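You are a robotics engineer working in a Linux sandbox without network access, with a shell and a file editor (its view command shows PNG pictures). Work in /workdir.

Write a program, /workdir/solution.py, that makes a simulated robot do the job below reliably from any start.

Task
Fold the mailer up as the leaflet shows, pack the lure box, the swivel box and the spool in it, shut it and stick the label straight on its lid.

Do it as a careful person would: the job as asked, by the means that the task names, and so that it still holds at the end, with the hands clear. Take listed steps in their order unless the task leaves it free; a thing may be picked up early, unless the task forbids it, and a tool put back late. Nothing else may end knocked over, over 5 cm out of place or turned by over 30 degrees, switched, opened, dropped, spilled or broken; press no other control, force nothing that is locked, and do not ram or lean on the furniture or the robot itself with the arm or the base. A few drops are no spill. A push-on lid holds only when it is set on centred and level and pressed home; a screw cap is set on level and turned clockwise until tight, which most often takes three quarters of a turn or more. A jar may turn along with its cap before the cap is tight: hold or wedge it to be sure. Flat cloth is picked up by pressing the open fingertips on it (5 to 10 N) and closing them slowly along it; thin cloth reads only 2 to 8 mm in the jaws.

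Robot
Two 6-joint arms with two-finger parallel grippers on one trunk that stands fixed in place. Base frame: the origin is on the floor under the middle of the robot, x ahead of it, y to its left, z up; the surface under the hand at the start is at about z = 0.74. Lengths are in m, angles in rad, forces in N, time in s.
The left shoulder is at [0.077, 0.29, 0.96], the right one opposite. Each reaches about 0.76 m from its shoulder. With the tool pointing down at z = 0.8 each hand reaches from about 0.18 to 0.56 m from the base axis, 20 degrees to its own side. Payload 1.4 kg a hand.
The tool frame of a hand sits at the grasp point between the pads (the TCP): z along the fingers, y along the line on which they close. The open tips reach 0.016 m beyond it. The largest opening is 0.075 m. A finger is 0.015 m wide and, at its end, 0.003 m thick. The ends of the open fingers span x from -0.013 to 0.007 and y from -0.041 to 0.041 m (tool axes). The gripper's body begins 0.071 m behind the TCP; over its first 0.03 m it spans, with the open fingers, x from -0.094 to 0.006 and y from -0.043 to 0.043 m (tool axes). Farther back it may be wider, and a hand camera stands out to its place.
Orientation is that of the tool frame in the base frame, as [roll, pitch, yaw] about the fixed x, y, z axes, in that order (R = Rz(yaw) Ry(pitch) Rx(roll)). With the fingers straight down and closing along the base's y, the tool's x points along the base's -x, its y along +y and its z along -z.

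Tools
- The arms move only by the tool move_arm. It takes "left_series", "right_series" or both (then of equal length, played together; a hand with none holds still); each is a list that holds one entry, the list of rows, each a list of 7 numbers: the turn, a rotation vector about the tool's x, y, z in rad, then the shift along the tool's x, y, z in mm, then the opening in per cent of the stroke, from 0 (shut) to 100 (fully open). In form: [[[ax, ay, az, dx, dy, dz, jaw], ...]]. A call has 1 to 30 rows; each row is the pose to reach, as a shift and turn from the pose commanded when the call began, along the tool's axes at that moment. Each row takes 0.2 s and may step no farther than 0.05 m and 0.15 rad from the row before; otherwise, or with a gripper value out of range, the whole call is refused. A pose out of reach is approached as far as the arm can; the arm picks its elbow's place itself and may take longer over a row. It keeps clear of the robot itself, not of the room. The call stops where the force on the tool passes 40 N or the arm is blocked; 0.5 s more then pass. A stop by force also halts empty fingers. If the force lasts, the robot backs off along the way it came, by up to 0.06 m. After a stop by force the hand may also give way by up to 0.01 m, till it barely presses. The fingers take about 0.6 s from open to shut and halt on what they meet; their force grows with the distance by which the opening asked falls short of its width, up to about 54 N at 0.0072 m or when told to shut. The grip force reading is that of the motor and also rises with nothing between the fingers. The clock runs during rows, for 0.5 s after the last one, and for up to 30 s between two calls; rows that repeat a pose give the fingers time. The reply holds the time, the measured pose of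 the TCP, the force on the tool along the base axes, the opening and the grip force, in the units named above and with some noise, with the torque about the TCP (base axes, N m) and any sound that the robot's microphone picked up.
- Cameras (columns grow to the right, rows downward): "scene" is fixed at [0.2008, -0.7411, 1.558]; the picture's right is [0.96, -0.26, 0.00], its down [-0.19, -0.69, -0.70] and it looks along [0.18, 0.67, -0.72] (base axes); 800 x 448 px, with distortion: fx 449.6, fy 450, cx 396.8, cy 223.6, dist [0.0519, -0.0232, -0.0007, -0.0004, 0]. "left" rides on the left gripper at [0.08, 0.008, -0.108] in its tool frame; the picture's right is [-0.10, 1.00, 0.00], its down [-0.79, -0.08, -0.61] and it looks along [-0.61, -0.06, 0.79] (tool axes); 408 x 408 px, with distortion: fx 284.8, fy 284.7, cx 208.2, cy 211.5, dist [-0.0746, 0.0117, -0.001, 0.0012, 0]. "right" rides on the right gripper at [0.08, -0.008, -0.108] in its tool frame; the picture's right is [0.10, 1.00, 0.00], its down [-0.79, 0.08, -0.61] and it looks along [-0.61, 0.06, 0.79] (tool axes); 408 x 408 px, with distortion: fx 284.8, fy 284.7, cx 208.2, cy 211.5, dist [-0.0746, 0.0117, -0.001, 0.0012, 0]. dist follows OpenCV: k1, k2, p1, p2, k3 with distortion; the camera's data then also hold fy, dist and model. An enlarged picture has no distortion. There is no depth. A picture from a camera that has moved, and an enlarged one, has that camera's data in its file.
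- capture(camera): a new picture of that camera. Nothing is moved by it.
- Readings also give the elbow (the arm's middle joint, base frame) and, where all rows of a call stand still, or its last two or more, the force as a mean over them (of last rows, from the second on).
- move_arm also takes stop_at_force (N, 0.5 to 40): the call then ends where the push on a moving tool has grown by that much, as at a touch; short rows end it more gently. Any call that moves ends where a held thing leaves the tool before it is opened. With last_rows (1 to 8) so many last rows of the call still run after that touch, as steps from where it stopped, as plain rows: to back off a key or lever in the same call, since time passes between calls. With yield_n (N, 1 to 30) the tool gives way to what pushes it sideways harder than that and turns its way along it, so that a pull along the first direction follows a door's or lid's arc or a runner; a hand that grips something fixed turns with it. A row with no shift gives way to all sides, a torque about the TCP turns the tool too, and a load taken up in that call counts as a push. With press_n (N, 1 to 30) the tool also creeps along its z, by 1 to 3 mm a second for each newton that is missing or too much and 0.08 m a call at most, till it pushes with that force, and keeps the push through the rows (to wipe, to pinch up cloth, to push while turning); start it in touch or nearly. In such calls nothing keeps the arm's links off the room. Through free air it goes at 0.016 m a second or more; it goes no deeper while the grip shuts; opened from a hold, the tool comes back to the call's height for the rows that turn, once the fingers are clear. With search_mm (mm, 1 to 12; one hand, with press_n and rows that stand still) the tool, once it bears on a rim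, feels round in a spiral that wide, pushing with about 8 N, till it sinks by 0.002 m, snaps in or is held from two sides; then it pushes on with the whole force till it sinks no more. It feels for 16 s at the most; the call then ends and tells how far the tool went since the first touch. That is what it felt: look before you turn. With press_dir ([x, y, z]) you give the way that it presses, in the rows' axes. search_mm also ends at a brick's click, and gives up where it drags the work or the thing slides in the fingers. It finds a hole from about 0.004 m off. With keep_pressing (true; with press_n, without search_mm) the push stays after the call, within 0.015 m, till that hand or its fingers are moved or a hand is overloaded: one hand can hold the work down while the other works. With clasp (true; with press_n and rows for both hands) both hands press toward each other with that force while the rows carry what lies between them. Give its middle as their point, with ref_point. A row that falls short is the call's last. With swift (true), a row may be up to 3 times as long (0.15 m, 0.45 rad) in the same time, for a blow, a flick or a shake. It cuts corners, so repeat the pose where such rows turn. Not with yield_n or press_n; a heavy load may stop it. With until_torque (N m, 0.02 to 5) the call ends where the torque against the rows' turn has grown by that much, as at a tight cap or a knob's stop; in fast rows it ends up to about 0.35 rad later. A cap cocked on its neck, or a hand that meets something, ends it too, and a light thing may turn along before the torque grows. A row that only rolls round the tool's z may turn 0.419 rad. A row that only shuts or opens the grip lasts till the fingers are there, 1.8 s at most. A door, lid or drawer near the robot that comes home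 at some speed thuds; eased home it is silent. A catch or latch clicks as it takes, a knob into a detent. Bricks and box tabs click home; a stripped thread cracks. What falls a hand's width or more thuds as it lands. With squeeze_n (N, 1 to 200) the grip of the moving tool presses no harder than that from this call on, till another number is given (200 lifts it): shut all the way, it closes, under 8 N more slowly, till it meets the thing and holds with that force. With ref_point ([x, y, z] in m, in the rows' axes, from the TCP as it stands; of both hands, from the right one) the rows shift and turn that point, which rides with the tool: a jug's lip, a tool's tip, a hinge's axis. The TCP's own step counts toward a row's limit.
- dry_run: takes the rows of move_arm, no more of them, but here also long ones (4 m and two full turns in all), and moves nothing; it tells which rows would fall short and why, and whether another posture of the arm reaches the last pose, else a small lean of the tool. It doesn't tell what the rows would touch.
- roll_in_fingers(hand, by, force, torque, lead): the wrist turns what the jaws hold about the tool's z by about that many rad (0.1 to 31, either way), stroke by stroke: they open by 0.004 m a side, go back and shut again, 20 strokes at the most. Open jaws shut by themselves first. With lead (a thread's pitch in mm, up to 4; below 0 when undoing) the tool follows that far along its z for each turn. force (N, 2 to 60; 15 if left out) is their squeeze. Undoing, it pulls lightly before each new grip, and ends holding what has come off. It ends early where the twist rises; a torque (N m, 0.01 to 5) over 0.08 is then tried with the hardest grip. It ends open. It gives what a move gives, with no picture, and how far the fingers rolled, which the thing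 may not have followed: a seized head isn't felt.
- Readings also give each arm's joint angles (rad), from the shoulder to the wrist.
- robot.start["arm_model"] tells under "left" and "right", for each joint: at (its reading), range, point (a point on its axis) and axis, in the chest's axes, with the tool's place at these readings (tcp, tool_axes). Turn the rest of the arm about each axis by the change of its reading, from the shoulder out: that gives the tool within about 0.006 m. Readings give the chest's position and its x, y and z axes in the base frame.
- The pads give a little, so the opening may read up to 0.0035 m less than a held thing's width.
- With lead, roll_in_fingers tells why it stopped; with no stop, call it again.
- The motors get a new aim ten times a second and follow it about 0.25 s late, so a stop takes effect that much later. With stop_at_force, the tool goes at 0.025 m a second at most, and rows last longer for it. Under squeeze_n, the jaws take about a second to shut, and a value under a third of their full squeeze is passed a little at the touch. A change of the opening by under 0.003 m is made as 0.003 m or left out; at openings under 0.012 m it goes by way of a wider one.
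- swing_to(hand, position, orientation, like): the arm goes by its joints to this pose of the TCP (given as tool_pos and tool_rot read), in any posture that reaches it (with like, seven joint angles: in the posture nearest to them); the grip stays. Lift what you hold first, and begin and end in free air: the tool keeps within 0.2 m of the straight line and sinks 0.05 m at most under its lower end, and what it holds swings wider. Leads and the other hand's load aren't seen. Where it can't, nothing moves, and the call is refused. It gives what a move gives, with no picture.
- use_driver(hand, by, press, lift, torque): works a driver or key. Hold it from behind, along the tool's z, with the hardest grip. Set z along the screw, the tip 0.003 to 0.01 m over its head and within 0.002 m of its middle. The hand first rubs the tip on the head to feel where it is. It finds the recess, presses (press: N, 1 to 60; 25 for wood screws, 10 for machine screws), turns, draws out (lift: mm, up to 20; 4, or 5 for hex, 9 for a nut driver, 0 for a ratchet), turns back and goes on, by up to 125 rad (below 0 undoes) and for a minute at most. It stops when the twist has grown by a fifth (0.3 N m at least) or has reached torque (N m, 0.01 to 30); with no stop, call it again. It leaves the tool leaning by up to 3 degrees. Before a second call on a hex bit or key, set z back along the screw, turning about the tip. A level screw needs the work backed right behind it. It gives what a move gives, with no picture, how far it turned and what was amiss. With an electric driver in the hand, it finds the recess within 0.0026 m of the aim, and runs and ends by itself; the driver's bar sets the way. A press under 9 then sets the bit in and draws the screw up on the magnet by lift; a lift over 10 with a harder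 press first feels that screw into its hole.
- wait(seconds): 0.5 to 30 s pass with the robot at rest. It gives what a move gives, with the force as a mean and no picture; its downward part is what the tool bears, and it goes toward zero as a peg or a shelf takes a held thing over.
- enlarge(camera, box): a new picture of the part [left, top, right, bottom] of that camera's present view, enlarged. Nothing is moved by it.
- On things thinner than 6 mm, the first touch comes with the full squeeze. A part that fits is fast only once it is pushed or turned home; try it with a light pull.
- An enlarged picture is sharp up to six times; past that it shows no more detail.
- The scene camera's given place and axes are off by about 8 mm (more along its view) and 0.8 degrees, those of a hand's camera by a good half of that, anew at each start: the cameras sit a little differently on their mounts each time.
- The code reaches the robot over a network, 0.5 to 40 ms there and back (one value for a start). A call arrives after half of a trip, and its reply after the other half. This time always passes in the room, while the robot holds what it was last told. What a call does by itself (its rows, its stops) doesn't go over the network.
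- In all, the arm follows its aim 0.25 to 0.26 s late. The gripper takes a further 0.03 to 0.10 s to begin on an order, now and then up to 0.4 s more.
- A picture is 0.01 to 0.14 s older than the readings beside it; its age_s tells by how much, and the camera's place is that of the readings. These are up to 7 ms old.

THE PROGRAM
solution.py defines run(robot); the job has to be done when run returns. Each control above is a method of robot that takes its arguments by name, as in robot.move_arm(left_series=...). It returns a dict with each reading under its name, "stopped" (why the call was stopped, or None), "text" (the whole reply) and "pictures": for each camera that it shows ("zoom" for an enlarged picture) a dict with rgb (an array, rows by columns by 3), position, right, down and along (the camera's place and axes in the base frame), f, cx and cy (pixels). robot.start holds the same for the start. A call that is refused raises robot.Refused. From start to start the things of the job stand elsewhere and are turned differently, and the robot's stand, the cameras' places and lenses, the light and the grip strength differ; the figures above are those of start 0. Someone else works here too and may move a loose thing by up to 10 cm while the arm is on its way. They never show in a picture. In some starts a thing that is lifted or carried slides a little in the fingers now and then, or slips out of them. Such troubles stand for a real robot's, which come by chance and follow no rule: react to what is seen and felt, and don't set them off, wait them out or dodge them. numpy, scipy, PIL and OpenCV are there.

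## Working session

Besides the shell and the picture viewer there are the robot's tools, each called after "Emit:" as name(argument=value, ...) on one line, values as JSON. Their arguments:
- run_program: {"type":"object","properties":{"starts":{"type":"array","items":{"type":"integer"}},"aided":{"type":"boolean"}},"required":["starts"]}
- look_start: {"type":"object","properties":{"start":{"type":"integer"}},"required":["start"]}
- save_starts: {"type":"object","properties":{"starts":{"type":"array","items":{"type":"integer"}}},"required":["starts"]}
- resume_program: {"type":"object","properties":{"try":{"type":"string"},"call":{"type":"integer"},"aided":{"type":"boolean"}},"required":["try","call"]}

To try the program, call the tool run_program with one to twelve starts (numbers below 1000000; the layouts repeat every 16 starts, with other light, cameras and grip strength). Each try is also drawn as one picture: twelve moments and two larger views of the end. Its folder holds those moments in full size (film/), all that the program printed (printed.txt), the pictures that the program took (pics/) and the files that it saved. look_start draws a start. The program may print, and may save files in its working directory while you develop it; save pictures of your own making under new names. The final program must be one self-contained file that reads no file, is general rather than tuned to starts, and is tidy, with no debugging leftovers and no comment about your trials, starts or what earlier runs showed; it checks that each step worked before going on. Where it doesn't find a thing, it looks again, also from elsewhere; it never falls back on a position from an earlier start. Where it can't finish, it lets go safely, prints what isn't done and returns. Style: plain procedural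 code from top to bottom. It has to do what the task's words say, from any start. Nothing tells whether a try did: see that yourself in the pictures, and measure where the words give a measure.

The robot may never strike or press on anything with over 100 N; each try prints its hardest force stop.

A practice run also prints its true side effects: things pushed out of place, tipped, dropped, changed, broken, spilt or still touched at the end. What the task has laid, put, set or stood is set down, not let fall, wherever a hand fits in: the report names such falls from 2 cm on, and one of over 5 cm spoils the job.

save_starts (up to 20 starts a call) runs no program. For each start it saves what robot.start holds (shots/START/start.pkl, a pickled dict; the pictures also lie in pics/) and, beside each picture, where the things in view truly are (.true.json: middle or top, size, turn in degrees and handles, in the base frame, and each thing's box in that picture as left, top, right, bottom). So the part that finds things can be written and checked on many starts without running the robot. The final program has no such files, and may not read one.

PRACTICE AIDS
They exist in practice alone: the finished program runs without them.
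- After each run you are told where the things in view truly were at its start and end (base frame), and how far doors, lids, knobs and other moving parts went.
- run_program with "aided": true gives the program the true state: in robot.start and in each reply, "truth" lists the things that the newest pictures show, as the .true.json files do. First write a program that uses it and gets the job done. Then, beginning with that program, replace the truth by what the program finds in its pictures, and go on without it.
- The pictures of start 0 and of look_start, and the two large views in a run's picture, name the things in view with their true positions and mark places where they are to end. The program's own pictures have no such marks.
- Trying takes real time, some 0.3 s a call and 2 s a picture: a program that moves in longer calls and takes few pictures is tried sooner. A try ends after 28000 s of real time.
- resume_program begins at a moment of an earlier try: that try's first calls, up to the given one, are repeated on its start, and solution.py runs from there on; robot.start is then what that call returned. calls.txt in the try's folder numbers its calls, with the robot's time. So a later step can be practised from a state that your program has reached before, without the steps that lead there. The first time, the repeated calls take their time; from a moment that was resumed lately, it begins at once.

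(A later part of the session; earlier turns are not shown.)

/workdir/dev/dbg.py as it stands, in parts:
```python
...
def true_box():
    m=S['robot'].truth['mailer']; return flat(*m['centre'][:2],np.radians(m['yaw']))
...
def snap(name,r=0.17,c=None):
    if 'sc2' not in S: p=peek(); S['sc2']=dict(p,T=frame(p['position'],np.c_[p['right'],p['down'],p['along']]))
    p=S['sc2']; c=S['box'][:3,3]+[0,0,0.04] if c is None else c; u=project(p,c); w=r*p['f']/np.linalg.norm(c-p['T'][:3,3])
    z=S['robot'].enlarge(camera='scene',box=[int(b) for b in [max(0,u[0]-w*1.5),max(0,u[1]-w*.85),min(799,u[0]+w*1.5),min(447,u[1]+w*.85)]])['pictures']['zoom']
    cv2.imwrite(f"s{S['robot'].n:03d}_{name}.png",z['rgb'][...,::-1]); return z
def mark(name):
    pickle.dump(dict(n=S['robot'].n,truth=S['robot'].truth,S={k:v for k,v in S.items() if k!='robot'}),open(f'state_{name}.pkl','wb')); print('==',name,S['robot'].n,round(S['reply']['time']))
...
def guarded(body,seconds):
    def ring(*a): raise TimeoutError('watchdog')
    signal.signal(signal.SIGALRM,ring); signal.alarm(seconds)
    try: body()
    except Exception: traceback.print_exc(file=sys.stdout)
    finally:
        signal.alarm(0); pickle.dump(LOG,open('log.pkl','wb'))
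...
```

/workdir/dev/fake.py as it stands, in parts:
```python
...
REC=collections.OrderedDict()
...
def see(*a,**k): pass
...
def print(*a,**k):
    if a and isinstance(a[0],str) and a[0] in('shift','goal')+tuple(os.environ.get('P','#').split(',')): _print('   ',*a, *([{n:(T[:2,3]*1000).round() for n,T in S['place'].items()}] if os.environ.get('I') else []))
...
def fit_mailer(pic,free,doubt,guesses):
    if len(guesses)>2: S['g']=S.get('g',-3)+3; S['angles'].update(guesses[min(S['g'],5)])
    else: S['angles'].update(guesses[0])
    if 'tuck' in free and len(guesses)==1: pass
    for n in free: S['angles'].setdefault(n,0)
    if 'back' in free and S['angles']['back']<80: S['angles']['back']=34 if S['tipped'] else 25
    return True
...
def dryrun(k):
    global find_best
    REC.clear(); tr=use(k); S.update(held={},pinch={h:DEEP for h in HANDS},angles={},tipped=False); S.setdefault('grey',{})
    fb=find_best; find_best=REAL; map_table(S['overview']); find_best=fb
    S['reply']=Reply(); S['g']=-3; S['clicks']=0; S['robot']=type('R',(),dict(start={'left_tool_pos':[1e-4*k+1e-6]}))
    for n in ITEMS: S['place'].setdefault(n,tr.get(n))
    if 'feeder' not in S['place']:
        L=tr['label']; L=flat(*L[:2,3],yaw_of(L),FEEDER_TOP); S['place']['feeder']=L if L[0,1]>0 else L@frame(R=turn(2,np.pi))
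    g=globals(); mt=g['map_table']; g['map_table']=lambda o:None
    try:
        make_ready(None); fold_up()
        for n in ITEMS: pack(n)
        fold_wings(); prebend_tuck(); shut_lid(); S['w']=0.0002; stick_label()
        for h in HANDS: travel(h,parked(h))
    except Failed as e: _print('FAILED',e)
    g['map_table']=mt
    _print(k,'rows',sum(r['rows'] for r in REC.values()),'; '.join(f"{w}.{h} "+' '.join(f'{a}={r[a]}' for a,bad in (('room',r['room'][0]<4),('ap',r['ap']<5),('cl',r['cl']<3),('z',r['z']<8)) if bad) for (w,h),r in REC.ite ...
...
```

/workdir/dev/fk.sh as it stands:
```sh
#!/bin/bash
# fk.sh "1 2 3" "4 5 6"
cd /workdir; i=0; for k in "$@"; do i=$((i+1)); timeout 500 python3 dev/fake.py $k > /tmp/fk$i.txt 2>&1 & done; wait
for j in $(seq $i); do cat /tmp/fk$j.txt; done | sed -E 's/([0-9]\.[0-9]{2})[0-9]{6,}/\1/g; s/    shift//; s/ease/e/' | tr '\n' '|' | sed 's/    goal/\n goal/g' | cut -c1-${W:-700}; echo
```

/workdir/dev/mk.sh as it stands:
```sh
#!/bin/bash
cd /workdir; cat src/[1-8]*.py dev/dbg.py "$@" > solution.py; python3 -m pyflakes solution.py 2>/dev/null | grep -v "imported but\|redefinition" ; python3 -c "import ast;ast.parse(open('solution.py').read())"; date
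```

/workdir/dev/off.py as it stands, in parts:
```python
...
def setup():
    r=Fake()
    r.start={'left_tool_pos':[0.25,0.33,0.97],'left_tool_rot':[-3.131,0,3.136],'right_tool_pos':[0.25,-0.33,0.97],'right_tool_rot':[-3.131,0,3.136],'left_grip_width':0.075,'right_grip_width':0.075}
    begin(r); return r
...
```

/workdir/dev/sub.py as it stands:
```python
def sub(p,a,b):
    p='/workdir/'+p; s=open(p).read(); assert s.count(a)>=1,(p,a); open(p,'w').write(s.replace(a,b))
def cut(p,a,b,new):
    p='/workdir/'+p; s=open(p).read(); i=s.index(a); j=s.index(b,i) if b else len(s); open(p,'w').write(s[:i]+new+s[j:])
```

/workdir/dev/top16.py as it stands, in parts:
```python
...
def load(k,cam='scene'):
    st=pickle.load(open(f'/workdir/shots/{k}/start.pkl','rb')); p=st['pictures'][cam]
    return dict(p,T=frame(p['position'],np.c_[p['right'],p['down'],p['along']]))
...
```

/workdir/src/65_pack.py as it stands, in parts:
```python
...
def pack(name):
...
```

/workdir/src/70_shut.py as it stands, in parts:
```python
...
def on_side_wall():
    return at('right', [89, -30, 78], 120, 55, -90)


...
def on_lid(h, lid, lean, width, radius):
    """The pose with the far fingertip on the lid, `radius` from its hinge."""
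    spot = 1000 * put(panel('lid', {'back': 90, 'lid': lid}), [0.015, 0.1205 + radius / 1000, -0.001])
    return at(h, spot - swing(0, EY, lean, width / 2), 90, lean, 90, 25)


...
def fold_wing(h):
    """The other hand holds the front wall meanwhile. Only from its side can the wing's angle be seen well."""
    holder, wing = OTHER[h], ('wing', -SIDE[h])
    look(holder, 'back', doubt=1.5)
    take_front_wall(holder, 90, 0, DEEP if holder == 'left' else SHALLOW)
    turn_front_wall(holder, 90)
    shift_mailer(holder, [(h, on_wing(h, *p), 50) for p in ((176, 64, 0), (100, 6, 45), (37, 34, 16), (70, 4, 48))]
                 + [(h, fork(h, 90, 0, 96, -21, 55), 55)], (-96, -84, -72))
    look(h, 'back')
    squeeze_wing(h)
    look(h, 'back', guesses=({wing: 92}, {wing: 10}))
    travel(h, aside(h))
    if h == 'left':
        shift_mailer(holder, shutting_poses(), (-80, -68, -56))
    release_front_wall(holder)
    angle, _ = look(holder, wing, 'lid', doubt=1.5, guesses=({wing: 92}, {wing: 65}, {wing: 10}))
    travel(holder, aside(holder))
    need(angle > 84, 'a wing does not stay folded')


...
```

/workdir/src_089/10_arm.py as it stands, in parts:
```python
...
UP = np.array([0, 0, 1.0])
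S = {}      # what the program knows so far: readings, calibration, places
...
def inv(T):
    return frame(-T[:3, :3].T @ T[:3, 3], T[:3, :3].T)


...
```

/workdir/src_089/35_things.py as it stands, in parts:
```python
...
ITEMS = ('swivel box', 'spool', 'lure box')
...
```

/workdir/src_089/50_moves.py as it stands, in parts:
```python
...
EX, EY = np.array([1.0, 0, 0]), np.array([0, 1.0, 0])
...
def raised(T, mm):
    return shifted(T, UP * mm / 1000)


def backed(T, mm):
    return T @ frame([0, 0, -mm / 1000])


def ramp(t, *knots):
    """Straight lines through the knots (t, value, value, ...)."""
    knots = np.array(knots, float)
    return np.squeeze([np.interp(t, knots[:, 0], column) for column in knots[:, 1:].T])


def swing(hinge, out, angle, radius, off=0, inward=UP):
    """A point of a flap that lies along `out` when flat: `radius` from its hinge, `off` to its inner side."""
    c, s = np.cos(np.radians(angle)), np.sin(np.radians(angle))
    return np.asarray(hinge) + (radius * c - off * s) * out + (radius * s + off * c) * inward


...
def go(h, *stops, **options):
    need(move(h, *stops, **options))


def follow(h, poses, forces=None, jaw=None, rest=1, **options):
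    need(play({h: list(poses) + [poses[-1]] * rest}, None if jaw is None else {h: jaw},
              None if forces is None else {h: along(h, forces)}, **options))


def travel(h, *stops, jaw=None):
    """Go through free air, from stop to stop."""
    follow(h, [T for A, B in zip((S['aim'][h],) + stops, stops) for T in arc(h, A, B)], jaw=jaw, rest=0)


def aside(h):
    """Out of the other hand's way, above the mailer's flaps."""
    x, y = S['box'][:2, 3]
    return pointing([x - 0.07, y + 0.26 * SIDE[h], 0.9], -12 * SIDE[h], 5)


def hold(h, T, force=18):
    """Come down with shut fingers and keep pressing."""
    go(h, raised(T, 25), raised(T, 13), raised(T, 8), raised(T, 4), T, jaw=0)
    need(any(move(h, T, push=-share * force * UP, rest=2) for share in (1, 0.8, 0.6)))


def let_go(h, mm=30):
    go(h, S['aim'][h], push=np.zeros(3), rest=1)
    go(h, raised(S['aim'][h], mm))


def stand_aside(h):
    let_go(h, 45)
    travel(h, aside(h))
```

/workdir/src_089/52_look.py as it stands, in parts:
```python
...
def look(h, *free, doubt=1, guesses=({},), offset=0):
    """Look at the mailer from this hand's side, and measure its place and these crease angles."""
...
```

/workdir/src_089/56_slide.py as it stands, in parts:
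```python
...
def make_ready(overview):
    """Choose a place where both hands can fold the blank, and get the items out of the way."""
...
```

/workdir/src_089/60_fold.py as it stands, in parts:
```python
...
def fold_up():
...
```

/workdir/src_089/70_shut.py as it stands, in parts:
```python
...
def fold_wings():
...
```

```bash
cd /workdir; python3 - <<'EOF'
exec(open('dev/sub.py').read())
sub('dev/fake.py',"""    if len(guesses)>2: S['g']=S.get('g',-3)+3; S['angles'].update(guesses[min(S['g'],5)])
""","""    if len(guesses)>3: lid,tuck=S['seq'].pop(0); S['angles'].update(lid=lid,tuck=tuck)
""")
sub('dev/fake.py',"S['g']=-3;","S['seq']=[(2,0),(5,37),(7,57),(7,57),(52,57),(52,57),(5,55),(5,55),(55,115),(90,90)]; S.pop('lid creased',0);")
sub('dev/fake.py',"""        make_ready(None); fold_up()
        for n in ITEMS: pack(n)
        fold_wings();""","""        make_ready(None); fold_up()
        for n in ITEMS: pack(n)
        REC.clear(); fold_wing('right'); fold_wing('left');""")
EOF
cat > dev/e42.py <<'EOF'
_run=run; _prebend=prebend_tuck; _attempt=attempt
def prebend_tuck():
    _prebend()
    if S.get('provoke'):
        S['provoke']=False; S['provoked']=True; h='left'; print('PROVOKE')
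        travel('right', raised(backed(on_side_wall(), 30), 25), jaw=0); hold('right', on_side_wall(), 12)
        P=lambda a: on_lid(h,a,ramp(a,(10,-12),(50,10)),0,72)
        travel(h,raised(P(0),110),jaw=0); go(h,P(0))
        A=np.arange(8,56,4); follow(h,[P(a) for a in A],[swing(0,UP,a,0,3.5,-EY) for a in A]); see('half')
        stand_aside('right')
        A=np.arange(56,90,4); follow(h,[P(a) for a in A],[swing(0,UP,a,0,3.5,-EY) for a in A]); see('provoked'); let_go(h,70); travel(h,aside(h))
_label=stick_label
def stick_label():
    if not S.get('provoked'): _label()
def attempt(step,tries):
    def logged():
        try: step()
        except Failed as e:
            print('FAILED',e,[f'{x.name}:{x.lineno}' for x in traceback.extract_tb(e.__traceback__)[1:]]); snap('fail'); say('fail'); raise
        mark(step.__name__.strip('<>')+str(S['robot'].n))
    return _attempt(logged,tries)
_cal=calibrate
def calibrate():
    o=_cal()
    if 'mailer' in S['robot'].truth: S['C']=S['box']@inv(true_box())
    S['provoke']=int(abs(S['robot'].start['left_tool_pos'][0])*1e4+.5)%4==0
    return o
def run(robot):
    out=sys.stdout; sys.stdout=open('out.txt','w',buffering=1); t0=time.time()
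    try: guarded(lambda:_run(Spy(robot)),LIMIT)
    finally: sys.stdout=out
    L=open('out.txt').read().split('\n'); print(round(time.time()-t0),'s;',' | '.join([l[:160] for l in L if 'FAILED' in l or 'Error' in l or 'Gave' in l or 'PROVOKE' in l]))
EOF
python3 dev/final.py; W=1100 dev/fk.sh "118" "126"
```

```text
unused [] twice set()
2168 lines; longest 137 ; semicolons []
FAILED the label is not straight on the lid|118 rows 1800 take_label.r cl=-52; twist_off.r cl=-24; lay_label.r cl=-9|FAILED the label is not straight on the lid|126 rows 1775 take_label.r cl=-9; twist_off.r cl=-1; hold.l ap=3|
```

Emit:
save_starts(starts=[126,128,131,132,133,134,135,136,137,138,139,140])

```text
shots/126: start.pkl, pics/000_scene.true.json, pics/000_right.true.json, pics/000_left.true.json
shots/128: start.pkl, pics/000_scene.true.json, pics/000_right.true.json, pics/000_left.true.json
shots/131: start.pkl, pics/000_scene.true.json, pics/000_right.true.json, pics/000_left.true.json
shots/132: start.pkl, pics/000_scene.true.json, pics/000_right.true.json, pics/000_left.true.json
shots/133: start.pkl, pics/000_scene.true.json, pics/000_right.true.json, pics/000_left.true.json
shots/134: start.pkl, pics/000_scene.true.json, pics/000_right.true.json, pics/000_left.true.json
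shots/135: start.pkl, pics/000_scene.true.json, pics/000_right.true.json, pics/000_left.true.json
shots/136: start.pkl, pics/000_scene.true.json, pics/000_right.true.json, pics/000_left.true.json
shots/137: start.pkl, pics/000_scene.true.json, pics/000_right.true.json, pics/000_left.true.json
shots/138: start.pkl, pics/000_scene.true.json, pics/000_right.true.json, pics/000_left.true.json
shots/139: start.pkl, pics/000_scene.true.json, pics/000_right.true.json, pics/000_left.true.json
shots/140: start.pkl, pics/000_scene.true.json, pics/000_right.true.json, pics/000_left.true.json
```

```bash
cd /workdir; python3 - <<'EOF'
import pickle
exec(open('dev/sub.py').read())
sub('src/70_shut.py',"    angle, _ = look(holder, wing,","    S['angles']['back'] = 90\n    angle, _ = look(holder, wing,")
for k in (126,128,131,132,133,134,135,136,137,138,139,140):
    s=pickle.load(open(f'shots/{k}/start.pkl','rb')); print(k,k%16,s['left_tool_pos'],s['right_tool_pos'])
EOF
```

```text
126 14 [0.2657, 0.0717, 1.0086] [0.3244, -0.2239, 0.9549]
128 0 [0.3575, 0.1668, 0.9549] [0.3155, -0.1022, 0.9555]
131 3 [0.3629, 0.2237, 0.954] [0.3169, -0.1061, 0.9547]
132 4 [0.3082, 0.2489, 0.9802] [0.29, -0.4165, 0.9835]
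133 5 [0.268, 0.0555, 0.9562] [0.3454, -0.1884, 0.9546]
134 6 [0.35, 0.1845, 0.9548] [0.2837, -0.4264, 0.9936]
135 7 [0.2956, 0.155, 0.9761] [0.3171, -0.0975, 0.9555]
136 8 [0.378, 0.1988, 0.9554] [0.2708, -0.4493, 0.9772]
137 9 [0.3109, 0.2456, 1.0186] [0.2873, -0.4167, 0.9517]
138 10 [0.3072, 0.1263, 0.9553] [0.3071, -0.1255, 0.9889]
139 11 [0.353, 0.1748, 0.9548] [0.3166, -0.0973, 0.9553]
140 12 [0.3214, 0.2313, 0.9537] [0.2873, -0.4205, 0.9513]
```

```bash
cd /workdir; sed -i "s/S\['provoke'\]=int.*/S['provoke']=min(abs(S['robot'].start['left_tool_pos'][0]-x) for x in (.268,.378,.3072))<.0004/" dev/e42.py; python3 dev/final.py; cp solution.py v/solution_090f.py; dev/mk.sh dev/e42.py; grep -n "provoke'\]=min" solution.py
```

```text
unused [] twice set()
2169 lines; longest 137 ; semicolons []
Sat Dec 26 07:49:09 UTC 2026
2357:    S['provoke']=min(abs(S['robot'].start['left_tool_pos'][0]-x) for x in (.268,.378,.3072))<.0004
```

Emit:
run_program(starts=[126,128,131,132,133,134,135,136,137,138,139,140], aided=true)

```text
start 126: the program ran to its end; ended at 1139 s after 603 calls; force stops 0; side effects: none; picture: runs/091_start126/film.png
truly, at the start (base frame, m): mailer middle [0.412, -0.145, 0.741], turned -86.0 degrees; lure box middle [0.366, 0.184, 0.748], turned 83.0 degrees; mailer inside top [0.416, -0.144, 0.743], turned -86.0 degrees; swivel box middle [0.439, 0.241, 0.748], turned -79.0 degrees; spool middle [0.565, 0.107, 0.748], turned 86.0 degrees; label middle [0.408, -0.506, 0.815], turned -80.0 degrees; mailer right front ear middle [0.338, -0.261, 0.741], turned to -0.0 degrees (shut 90.0, open 0.0); mailer front wall middle [0.329, -0.151, 0.741], turned to -0.0 degrees (shut 90.0, open 0.0); mailer right outer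 wall middle [0.421, -0.274, 0.741], turned to -0.0 degrees (shut 90.0, open 0.0); mailer right wall top middle [0.424, -0.314, 0.741], turned to 0.0 degrees (shut 90.0, open 0.0); mailer right inner wall middle [0.427, -0.353, 0.741], turned to 0.0 degrees (shut 90.0, open 0.0); mailer right back ear middle [0.502, -0.249, 0.741], turned to 0.0 degrees (shut 90.0, open 0.0); mailer left front ear middle [0.322, -0.04, 0.741], turned to -0.0 degrees (shut 90.0, open 0.0); mailer back wall middle [0.496, -0.139, 0.741], turned to -0.0 degrees (shut 90.0, open 0.0); mailer left inner wall middle [0.397, 0.063, 0.741], turned to 0.0 degrees (shut 90.0, open 0.0); mailer left wall top middle [0.4, 0.025, 0.741], turned to 0.0 degrees (shut 90.0, open 0.0)
truly, at the end (base frame, m): mailer middle [0.617, -0.014, 0.741], turned -77.0 degrees; lure box middle [0.635, 0.003, 0.768], turned 108.0 degrees; swivel box middle [0.616, 0.029, 0.751], turned 14.0 degrees; spool middle [0.636, -0.034, 0.751], turned 70.0 degrees; label middle [0.408, -0.506, 0.815], turned -80.0 degrees; label feeder middle [0.457, -0.498, 0.777], turned -80.0 degrees; mailer tuck flap middle [0.574, -0.024, 0.884], turned to 50.6 degrees (shut 90.0, open 0.0); mailer right front ear middle [0.611, -0.108, 0.776], turned to 89.4 degrees (shut 90.0, open 0.0); mailer right lid wing middle [0.634, -0.093, 0.832], turned to 91.6 degrees (shut 90.0, open 0.0)
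truly, parts that move: mailer right front ear turns from 90 (shut) to 0 (open) degrees: -0 at the start, -0 to 166.6 on the way, 89.4 at the end; mailer front wall turns from 90 (shut) to 0 (open) degrees: -0 at the start, -0.1 to 91.1 on the way, 90.4 at the end; mailer right outer wall turns from 90 (shut) to 0 (open) degrees: -0 at the start, -0 to 90.3 on the way, 89.6 at the end; mailer right wall top turns from 90 (shut) to 0 (open) degrees: 0 at the start, 0 to 92 on the way, 89.4 at the end; mailer right inner wall turns from 90 (shut) to 0 (open) degrees: 0 at the start, 0 to 110.1 on the way, 90 at the end; mailer right back ear turns from 90 (shut) to 0 (open) degrees: 0 at the start, -0.1 to 127.5 on the way, 89.4 at the end; mailer left front ear turns from 90 (shut) to 0 (open) degrees: -0 at the start, -0 to 167.4 on the way, 89.4 at the end; mailer back wall turns from 90 (shut) to 0 (open) degrees: -0 at the start, -0 to 91.1 on the way, 89.2 at the end
2502 s; FAILED the lid is not shut ['shut_lid:1996'] | FAILED the tuck flap does not stay bent ['shut_lid:1995', 'prebend_tuck:2334', 'prebend_tuck:1978'] | Gave up: the tuck flap does not stay bent. Not done: shut the lid; stick the label on; see that the lid is still shut.

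start 128: the program ran to its end; ended at 927 s after 490 calls; force stops 1, the hardest at 40 N; side effects: none; picture: runs/091_start128/film.png
truly, at the start (base frame, m): mailer middle [0.403, -0.021, 0.741], turned -100.0 degrees; lure box middle [0.64, 0.155, 0.748], turned 14.0 degrees; mailer inside top [0.407, -0.021, 0.743], turned -100.0 degrees; swivel box middle [0.357, 0.381, 0.748], turned -87.0 degrees; spool middle [0.608, 0.283, 0.748], turned -90.0 degrees; label middle [0.443, -0.424, 0.815], turned -69.0 degrees; mailer right front ear middle [0.303, -0.116, 0.741], turned to -0.0 degrees (shut 90.0, open 0.0); mailer left front ear middle [0.34, 0.102, 0.741], turned to -0.0 degrees (shut 90.0, open 0.0); mailer left wall top middle [0.432, 0.147, 0.741], turned to 0.0 degrees (shut 90.0, open 0.0); mailer right outer wall middle [0.381, -0.149, 0.741], turned to -0.0 degrees (shut 90.0, open 0.0); mailer left inner wall middle [0.438, 0.185, 0.741], turned to 0.0 degrees (shut 90.0, open 0.0); mailer left outer wall middle [0.425, 0.107, 0.741], turned to -0.0 degrees (shut 90.0, open 0.0); mailer front wall middle [0.32, -0.007, 0.741], turned to -0.0 degrees (shut 90.0, open 0.0); mailer right wall top middle [0.374, -0.188, 0.741], turned to 0.0 degrees (shut 90.0, open 0.0); mailer right inner wall middle [0.368, -0.226, 0.741], turned to 0.0 degrees (shut 90.0, open 0.0); mailer right back ear middle [0.465, -0.144, 0.741], turned to 0.0 degrees (shut 90.0, open 0.0)
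truly, at the end (base frame, m): mailer middle [0.47, 0.038, 0.741], turned -60.0 degrees; lure box middle [0.476, 0.042, 0.768], turned -57.0 degrees; label middle [0.479, 0.024, 0.814], turned -58.0 degrees; label feeder middle [0.49, -0.406, 0.777], turned -69.0 degrees; mailer left wall top middle [0.425, 0.116, 0.815], turned to 81.9 degrees (shut 90.0, open 0.0); mailer left outer wall middle [0.424, 0.119, 0.778], turned to 89.7 degrees (shut 90.0, open 0.0); mailer left inner wall middle [0.427, 0.112, 0.78], turned to 97.4 degrees (shut 90.0, open 0.0); mailer left lid wing middle [0.432, 0.11, 0.786], turned to 91.4 degrees (shut 90.0, open 0.0); mailer lid middle [0.471, 0.038, 0.812], turned to 91.5 degrees (shut 90.0, open 0.0); mailer right front ear middle [0.492, -0.054, 0.777], turned to 89.4 degrees (shut 90.0, open 0.0); mailer front wall middle [0.429, 0.014, 0.778], turned to 89.3 degrees (shut 90.0, open 0.0); mailer tuck flap middle [0.431, 0.015, 0.777], turned to 88.2 degrees (shut 90.0, open 0.0); mailer right wall top middle [0.516, -0.04, 0.815], turned to 88.7 degrees (shut 90.0, open 0.0); mailer back wall middle [0.511, 0.061, 0.778], turned to 91.0 degrees (shut 90.0, open 0.0); mailer right outer wall middle [0.517, -0.043, 0.778], turned to 89.6 degrees (shut 90.0, open 0.0); mailer right inner wall middle [0.514, -0.037, 0.779], turned to 90.8 degrees (shut 90.0, open 0.0)
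truly, parts that move: mailer right front ear turns from 90 (shut) to 0 (open) degrees: -0 at the start, -0 to 166.7 on the way, 89.4 at the end; mailer left front ear turns from 90 (shut) to 0 (open) degrees: -0 at the start, -0 to 166.4 on the way, 89.4 at the end; mailer left wall top turns from 90 (shut) to 0 (open) degrees: 0 at the start, 0 to 92.1 on the way, 81.9 at the end; mailer right outer wall turns from 90 (shut) to 0 (open) degrees: -0 at the start, -0 to 90.3 on the way, 89.6 at the end; mailer left inner wall turns from 90 (shut) to 0 (open) degrees: 0 at the start, 0 to 110.2 on the way, 97.4 at the end; mailer left outer wall turns from 90 (shut) to 0 (open) degrees: -0 at the start, -0 to 90 on the way, 89.7 at the end; mailer front wall turns from 90 (shut) to 0 (open) degrees: -0 at the start, -0.3 to 91.1 on the way, 89.3 at the end; mailer right wall top turns from 90 (shut) to 0 (open) degrees: 0 at the start, 0 to 91.6 on the way, 88.7 at the end
2183 s;

start 131: the program ran to its end; ended at 956 s after 504 calls; force stops 0; side effects: none; picture: runs/091_start131/film.png
truly, at the start (base frame, m): mailer middle [0.52, -0.037, 0.741], turned 140.0 degrees; lure box middle [0.631, 0.274, 0.748], turned -120.0 degrees; mailer inside top [0.518, -0.04, 0.743], turned 140.0 degrees; swivel box middle [0.541, 0.171, 0.748], turned -83.0 degrees; spool middle [0.429, 0.295, 0.748], turned 16.0 degrees; label middle [0.536, -0.369, 0.815], turned -104.0 degrees; mailer right lid wing middle [0.331, -0.092, 0.741], turned to 0.0 degrees (shut 90.0, open 0.0); mailer right back ear middle [0.382, -0.028, 0.741], turned to 0.0 degrees (shut 90.0, open 0.0); mailer lid middle [0.412, -0.164, 0.741], turned to -0.0 degrees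 (shut 90.0, open 0.0); mailer right inner wall middle [0.361, 0.098, 0.741], turned to 0.0 degrees (shut 90.0, open 0.0); mailer tuck flap middle [0.361, -0.224, 0.741], turned to -0.0 degrees (shut 90.0, open 0.0); mailer back wall middle [0.466, -0.101, 0.741], turned to -0.0 degrees (shut 90.0, open 0.0); mailer right wall top middle [0.391, 0.073, 0.741], turned to 0.0 degrees (shut 90.0, open 0.0); mailer right front ear middle [0.489, 0.097, 0.741], turned to -0.0 degrees (shut 90.0, open 0.0); mailer right outer wall middle [0.421, 0.047, 0.741], turned to -0.0 degrees (shut 90.0, open 0.0); mailer left lid wing middle [0.496, -0.233, 0.741], turned to 0.0 degrees (shut 90.0, open 0.0)
truly, at the end (base frame, m): mailer middle [0.457, 0.041, 0.741], turned -58.0 degrees; label middle [0.467, 0.026, 0.815], turned -58.0 degrees; mailer left wall top middle [0.41, 0.118, 0.815], turned to 81.7 degrees (shut 90.0, open 0.0); mailer left outer wall middle [0.408, 0.121, 0.778], turned to 89.7 degrees (shut 90.0, open 0.0); mailer left front ear middle [0.387, 0.104, 0.777], turned to 89.4 degrees (shut 90.0, open 0.0); mailer left inner wall middle [0.412, 0.115, 0.78], turned to 97.7 degrees (shut 90.0, open 0.0); mailer left lid wing middle [0.417, 0.112, 0.787], turned to 91.5 degrees (shut 90.0, open 0.0); label feeder middle [0.585, -0.38, 0.777], turned -104.0 degrees; mailer lid middle [0.457, 0.042, 0.813], turned to 90.8 degrees (shut 90.0, open 0.0); mailer tuck flap middle [0.419, 0.018, 0.779], turned to 88.9 degrees (shut 90.0, open 0.0); mailer front wall middle [0.416, 0.016, 0.778], turned to 89.3 degrees (shut 90.0, open 0.0); mailer back wall middle [0.497, 0.066, 0.778], turned to 91.0 degrees (shut 90.0, open 0.0); mailer right front ear middle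 [0.482, -0.049, 0.777], turned to 89.4 degrees (shut 90.0, open 0.0); mailer right wall top middle [0.505, -0.035, 0.815], turned to 90.2 degrees (shut 90.0, open 0.0); mailer right outer wall middle [0.506, -0.038, 0.778], turned to 89.6 degrees (shut 90.0, open 0.0); mailer right inner wall middle [0.503, -0.032, 0.779], turned to 89.2 degrees (shut 90.0, open 0.0)
truly, parts that move: mailer right lid wing turns from 90 (shut) to 0 (open) degrees: 0 at the start, 0 to 164.9 on the way, 91.7 at the end; mailer right back ear turns from 90 (shut) to 0 (open) degrees: 0 at the start, -1 to 123.9 on the way, 89.8 at the end; mailer lid turns from 90 (shut) to 0 (open) degrees: -0 at the start, -0.6 to 91.5 on the way, 90.8 at the end; mailer right inner wall turns from 90 (shut) to 0 (open) degrees: 0 at the start, -0.1 to 108.8 on the way, 89.2 at the end; mailer tuck flap turns from 90 (shut) to 0 (open) degrees: -0 at the start, -2.1 to 137.3 on the way, 88.9 at the end; mailer back wall turns from 90 (shut) to 0 (open) degrees: -0 at the start, -0.1 to 91.1 on the way, 91 at the end; mailer right wall top turns from 90 (shut) to 0 (open) degrees: 0 at the start, -0.1 to 92 on the way, 90.2 at the end; mailer right front ear turns from 90 (shut) to 0 (open) degrees: -0 at the start, -0 to 166.3 on the way, 89.4 at the end
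2118 s;

start 132: the program ran to its end; ended at 876 s after 451 calls; force stops 0; side effects: none; picture: runs/091_start132/film.png
truly, at the start (base frame, m): mailer middle [0.404, -0.016, 0.741], turned -53.0 degrees; lure box middle [0.395, 0.323, 0.748], turned 23.0 degrees; mailer inside top [0.407, -0.014, 0.743], turned -53.0 degrees; swivel box middle [0.53, 0.267, 0.748], turned -169.0 degrees; spool middle [0.555, 0.473, 0.748], turned -144.0 degrees; label middle [0.421, -0.354, 0.815], turned -108.0 degrees; mailer left inner wall middle [0.279, 0.151, 0.741], turned to -0.0 degrees (shut 90.0, open 0.0); mailer left wall top middle [0.302, 0.12, 0.741], turned to -0.0 degrees (shut 90.0, open 0.0); label feeder middle [0.469, -0.369, 0.777], turned -108.0 degrees; mailer left back ear middle [0.404, 0.122, 0.741], turned to 0.0 degrees (shut 90.0, open 0.0); mailer left outer wall middle [0.326, 0.088, 0.741], turned to -0.0 degrees (shut 90.0, open 0.0); mailer left lid wing middle [0.471, 0.169, 0.741], turned to 0.0 degrees (shut 90.0, open 0.0); mailer left front ear middle [0.272, 0.023, 0.741], turned to -0.0 degrees (shut 90.0, open 0.0); mailer back wall middle [0.472, 0.034, 0.741], turned to -0.0 degrees (shut 90.0, open 0.0); mailer lid middle [0.538, 0.084, 0.741], turned to -0.0 degrees (shut 90.0, open 0.0); mailer right front ear middle [0.405, -0.154, 0.741], turned to -0.0 degrees (shut 90.0, open 0.0)
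truly, at the end (base frame, m): mailer middle [0.488, 0.027, 0.741], turned -57.0 degrees; label middle [0.493, 0.014, 0.815], turned -57.0 degrees; label feeder middle [0.469, -0.369, 0.777], turned -108.0 degrees; mailer left wall top middle [0.439, 0.103, 0.815], turned to 81.8 degrees (shut 90.0, open 0.0); mailer left outer wall middle [0.437, 0.106, 0.778], turned to 89.7 degrees (shut 90.0, open 0.0); mailer left front ear middle [0.416, 0.089, 0.777], turned to 89.4 degrees (shut 90.0, open 0.0); mailer left inner wall middle [0.441, 0.1, 0.78], turned to 97.6 degrees (shut 90.0, open 0.0); mailer left lid wing middle [0.446, 0.098, 0.787], turned to 89.6 degrees (shut 90.0, open 0.0); mailer lid middle [0.488, 0.027, 0.813], turned to 90.4 degrees (shut 90.0, open 0.0); mailer right front ear middle [0.514, -0.063, 0.777], turned to 89.4 degrees (shut 90.0, open 0.0); mailer right wall top middle [0.536, -0.049, 0.814], turned to 90.6 degrees (shut 90.0, open 0.0); mailer tuck flap middle [0.45, 0.003, 0.779], turned to 89.2 degrees (shut 90.0, open 0.0); mailer front wall middle [0.447, 0.002, 0.778], turned to 89.3 degrees (shut 90.0, open 0.0); mailer back wall middle [0.527, 0.053, 0.778], turned to 91.0 degrees (shut 90.0, open 0.0); mailer right outer wall middle [0.538, -0.051, 0.778], turned to 89.6 degrees (shut 90.0, open 0.0); mailer right lid wing middle [0.534, -0.04, 0.787], turned to 90.9 degrees (shut 90.0, open 0.0)
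truly, parts that move: mailer left inner wall turns from 90 (shut) to 0 (open) degrees: -0 at the start, -0 to 109.8 on the way, 97.6 at the end; mailer left wall top turns from 90 (shut) to 0 (open) degrees: -0 at the start, -0 to 92 on the way, 81.8 at the end; mailer left back ear turns from 90 (shut) to 0 (open) degrees: 0 at the start, 0 to 126.5 on the way, 89.4 at the end; mailer left outer wall turns from 90 (shut) to 0 (open) degrees: -0 at the start, -0 to 89.9 on the way, 89.7 at the end; mailer left lid wing turns from 90 (shut) to 0 (open) degrees: 0 at the start, -1.2 to 168.2 on the way, 89.6 at the end; mailer left front ear turns from 90 (shut) to 0 (open) degrees: -0 at the start, -0 to 166.2 on the way, 89.4 at the end; mailer back wall turns from 90 (shut) to 0 (open) degrees: -0 at the start, -0 to 91.1 on the way, 91 at the end; mailer lid turns from 90 (shut) to 0 (open) degrees: -0 at the start, -0.2 to 91.5 on the way, 90.4 at the end
2077 s;

start 133: the program ran to its end; ended at 1231 s after 646 calls; force stops 0; side effects: none; picture: runs/091_start133/film.png
truly, at the start (base frame, m): mailer middle [0.428, -0.165, 0.741], turned -49.0 degrees; lure box middle [0.413, 0.133, 0.748], turned -22.0 degrees; mailer inside top [0.431, -0.163, 0.743], turned -49.0 degrees; swivel box middle [0.598, 0.122, 0.748], turned 15.0 degrees; spool middle [0.527, 0.292, 0.748], turned 44.0 degrees; label middle [0.396, -0.541, 0.815], turned -66.0 degrees; mailer front wall middle [0.365, -0.22, 0.741], turned to -0.0 degrees (shut 90.0, open 0.0); mailer left inner wall middle [0.293, -0.007, 0.741], turned to 0.0 degrees (shut 90.0, open 0.0); mailer left front ear middle [0.294, -0.135, 0.741], turned to -0.0 degrees (shut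 90.0, open 0.0); mailer left wall top middle [0.318, -0.036, 0.741], turned to 0.0 degrees (shut 90.0, open 0.0); mailer left outer wall middle [0.344, -0.066, 0.741], turned to -0.0 degrees (shut 90.0, open 0.0); mailer right front ear middle [0.438, -0.303, 0.741], turned to -0.0 degrees (shut 90.0, open 0.0); mailer back wall middle [0.492, -0.11, 0.741], turned to -0.0 degrees (shut 90.0, open 0.0); mailer left back ear middle [0.419, -0.027, 0.741], turned to 0.0 degrees (shut 90.0, open 0.0); mailer right outer wall middle [0.513, -0.264, 0.741], turned to -0.0 degrees (shut 90.0, open 0.0); mailer left lid wing middle [0.483, 0.024, 0.741], turned to 0.0 degrees (shut 90.0, open 0.0)
truly, at the end (base frame, m): mailer middle [0.584, 0.003, 0.741], turned -62.0 degrees; lure box middle [0.579, 0.01, 0.768], turned -63.0 degrees; swivel box middle [0.563, 0.045, 0.751], turned 26.0 degrees; spool middle [0.6, -0.017, 0.751], turned 37.0 degrees; label middle [0.396, -0.541, 0.815], turned -66.0 degrees; label feeder middle [0.442, -0.52, 0.777], turned -66.0 degrees; mailer left lid wing middle [0.554, 0.081, 0.849], turned to 88.6 degrees (shut 90.0, open 0.0); mailer left wall top middle [0.542, 0.082, 0.815], turned to 79.0 degrees (shut 90.0, open 0.0); mailer left front ear middle [0.518, 0.07, 0.776], turned to 89.4 degrees (shut 90.0, open 0.0); mailer left outer wall middle [0.54, 0.085, 0.778], turned to 89.7 degrees (shut 90.0, open 0.0); mailer left inner wall middle [0.543, 0.079, 0.78], turned to 100.3 degrees (shut 90.0, open 0.0)
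truly, parts that move: mailer front wall turns from 90 (shut) to 0 (open) degrees: -0 at the start, -0.2 to 91.1 on the way, 90.5 at the end; mailer left inner wall turns from 90 (shut) to 0 (open) degrees: 0 at the start, 0 to 111.7 on the way, 100.3 at the end; mailer left front ear turns from 90 (shut) to 0 (open) degrees: -0 at the start, -0 to 167.7 on the way, 89.4 at the end; mailer left wall top turns from 90 (shut) to 0 (open) degrees: 0 at the start, 0 to 91 on the way, 79 at the end; mailer left outer wall turns from 90 (shut) to 0 (open) degrees: -0 at the start, -0 to 90 on the way, 89.7 at the end; mailer right front ear turns from 90 (shut) to 0 (open) degrees: -0 at the start, -0 to 166.7 on the way, 89.4 at the end; mailer back wall turns from 90 (shut) to 0 (open) degrees: -0 at the start, -0 to 91.1 on the way, 89.3 at the end; mailer left back ear turns from 90 (shut) to 0 (open) degrees: 0 at the start, 0 to 123.8 on the way, 89.4 at the end
2846 s; PROVOKE | FAILED the lid is not shut ['shut_lid:1996'] | FAILED the lid is not shut ['shut_lid:1996'] | Gave up: the lid is not shut. Not done: shut the lid; stick the label on; see that the lid is still shut.

start 134: the program ran to its end; ended at 1019 s after 535 calls; force stops 0; side effects: tackle mailer lid is still touched; tackle mailer flap is still touched; tackle mailer left side is still touched; picture: runs/091_start134/film.png
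truly, at the start (base frame, m): mailer middle [0.448, -0.03, 0.741], turned -126.0 degrees; lure box middle [0.419, 0.305, 0.748], turned 179.0 degrees; mailer inside top [0.451, -0.032, 0.743], turned -126.0 degrees; swivel box middle [0.424, 0.408, 0.748], turned 73.0 degrees; spool middle [0.461, 0.22, 0.748], turned 60.0 degrees; label middle [0.357, -0.345, 0.815], turned -123.0 degrees; mailer left front ear middle [0.446, 0.108, 0.741], turned to -0.0 degrees (shut 90.0, open 0.0); label feeder middle [0.399, -0.372, 0.777], turned -123.0 degrees; mailer front wall middle [0.38, 0.019, 0.741], turned to -0.0 degrees (shut 90.0, open 0.0); mailer left outer wall middle [0.524, 0.076, 0.741], turned to -0.0 degrees (shut 90.0, open 0.0); mailer left wall top middle [0.547, 0.108, 0.741], turned to 0.0 degrees (shut 90.0, open 0.0); mailer left inner wall middle [0.57, 0.139, 0.741], turned to 0.0 degrees (shut 90.0, open 0.0); mailer right front ear middle [0.316, -0.071, 0.741], turned to -0.0 degrees (shut 90.0, open 0.0); mailer right inner wall middle [0.325, -0.199, 0.741], turned to 0.0 degrees (shut 90.0, open 0.0); mailer left back ear middle [0.579, 0.012, 0.741], turned to 0.0 degrees (shut 90.0, open 0.0); mailer right wall top middle [0.348, -0.167, 0.741], turned to 0.0 degrees (shut 90.0, open 0.0)
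truly, at the end (base frame, m): mailer middle [0.261, 0.306, 0.817], turned 10.0 degrees; lure box middle [0.246, 0.339, 0.836], turned -169.0 degrees; swivel box middle [0.222, 0.317, 0.831], turned 106.0 degrees; spool middle [0.284, 0.332, 0.812], turned 21.0 degrees; label middle [0.357, -0.345, 0.815], turned -123.0 degrees; mailer tuck flap middle [0.296, 0.348, 0.959], turned to 80.6 degrees (shut 90.0, open 0.0); mailer lid middle [0.276, 0.378, 0.911], turned to 21.0 degrees (shut 90.0, open 0.0); mailer left lid wing middle [0.203, 0.338, 0.932], turned to 89.4 degrees (shut 90.0, open 0.0); mailer left wall top middle [0.191, 0.319, 0.909], turned to 79.4 degrees (shut 90.0, open 0.0); mailer right lid wing middle [0.357, 0.366, 0.886], turned to 91.2 degrees (shut 90.0, open 0.0); mailer front wall middle [0.281, 0.277, 0.866], turned to 90.6 degrees (shut 90.0, open 0.0); mailer left inner wall middle [0.187, 0.306, 0.876], turned to 99.9 degrees (shut 90.0, open 0.0); mailer left front ear middle [0.19, 0.28, 0.883], turned to 89.4 degrees (shut 90.0, open 0.0); mailer left outer wall middle [0.18, 0.304, 0.877], turned to 89.7 degrees (shut 90.0, open 0.0); mailer back wall middle [0.256, 0.363, 0.834], turned to 90.4 degrees (shut 90.0, open 0.0); mailer right wall top middle [0.361, 0.35, 0.857], turned to 90.4 degrees (shut 90.0, open 0.0)
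truly, parts that move: mailer left front ear turns from 90 (shut) to 0 (open) degrees: -0 at the start, -0 to 166.9 on the way, 89.4 at the end; mailer front wall turns from 90 (shut) to 0 (open) degrees: -0 at the start, -0.1 to 91.1 on the way, 90.6 at the end; mailer left outer wall turns from 90 (shut) to 0 (open) degrees: -0 at the start, -0 to 90 on the way, 89.7 at the end; mailer left wall top turns from 90 (shut) to 0 (open) degrees: 0 at the start, 0 to 91.2 on the way, 79.4 at the end; mailer left inner wall turns from 90 (shut) to 0 (open) degrees: 0 at the start, 0 to 112.1 on the way, 99.9 at the end; mailer right front ear turns from 90 (shut) to 0 (open) degrees: -0 at the start, -0 to 166.3 on the way, 89.4 at the end; mailer right inner wall turns from 90 (shut) to 0 (open) degrees: 0 at the start, 0 to 111 on the way, 89 at the end; mailer left back ear turns from 90 (shut) to 0 (open) degrees: 0 at the start, -0.2 to 129 on the way, 89.4 at the end
2255 s; FAILED the lid is not shut ['shut_lid:1996'] | FAILED a move was cut short ['shut_lid:1992', 'tuck_in:1901', 'follow:937', 'need:929'] | Gave up: a move was cut short. Not done: shut the lid; stick the label on; see that the lid is still shut.

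start 135: the program ran to its end; ended at 1086 s after 576 calls; force stops 0; side effects: none; picture: runs/091_start135/film.png
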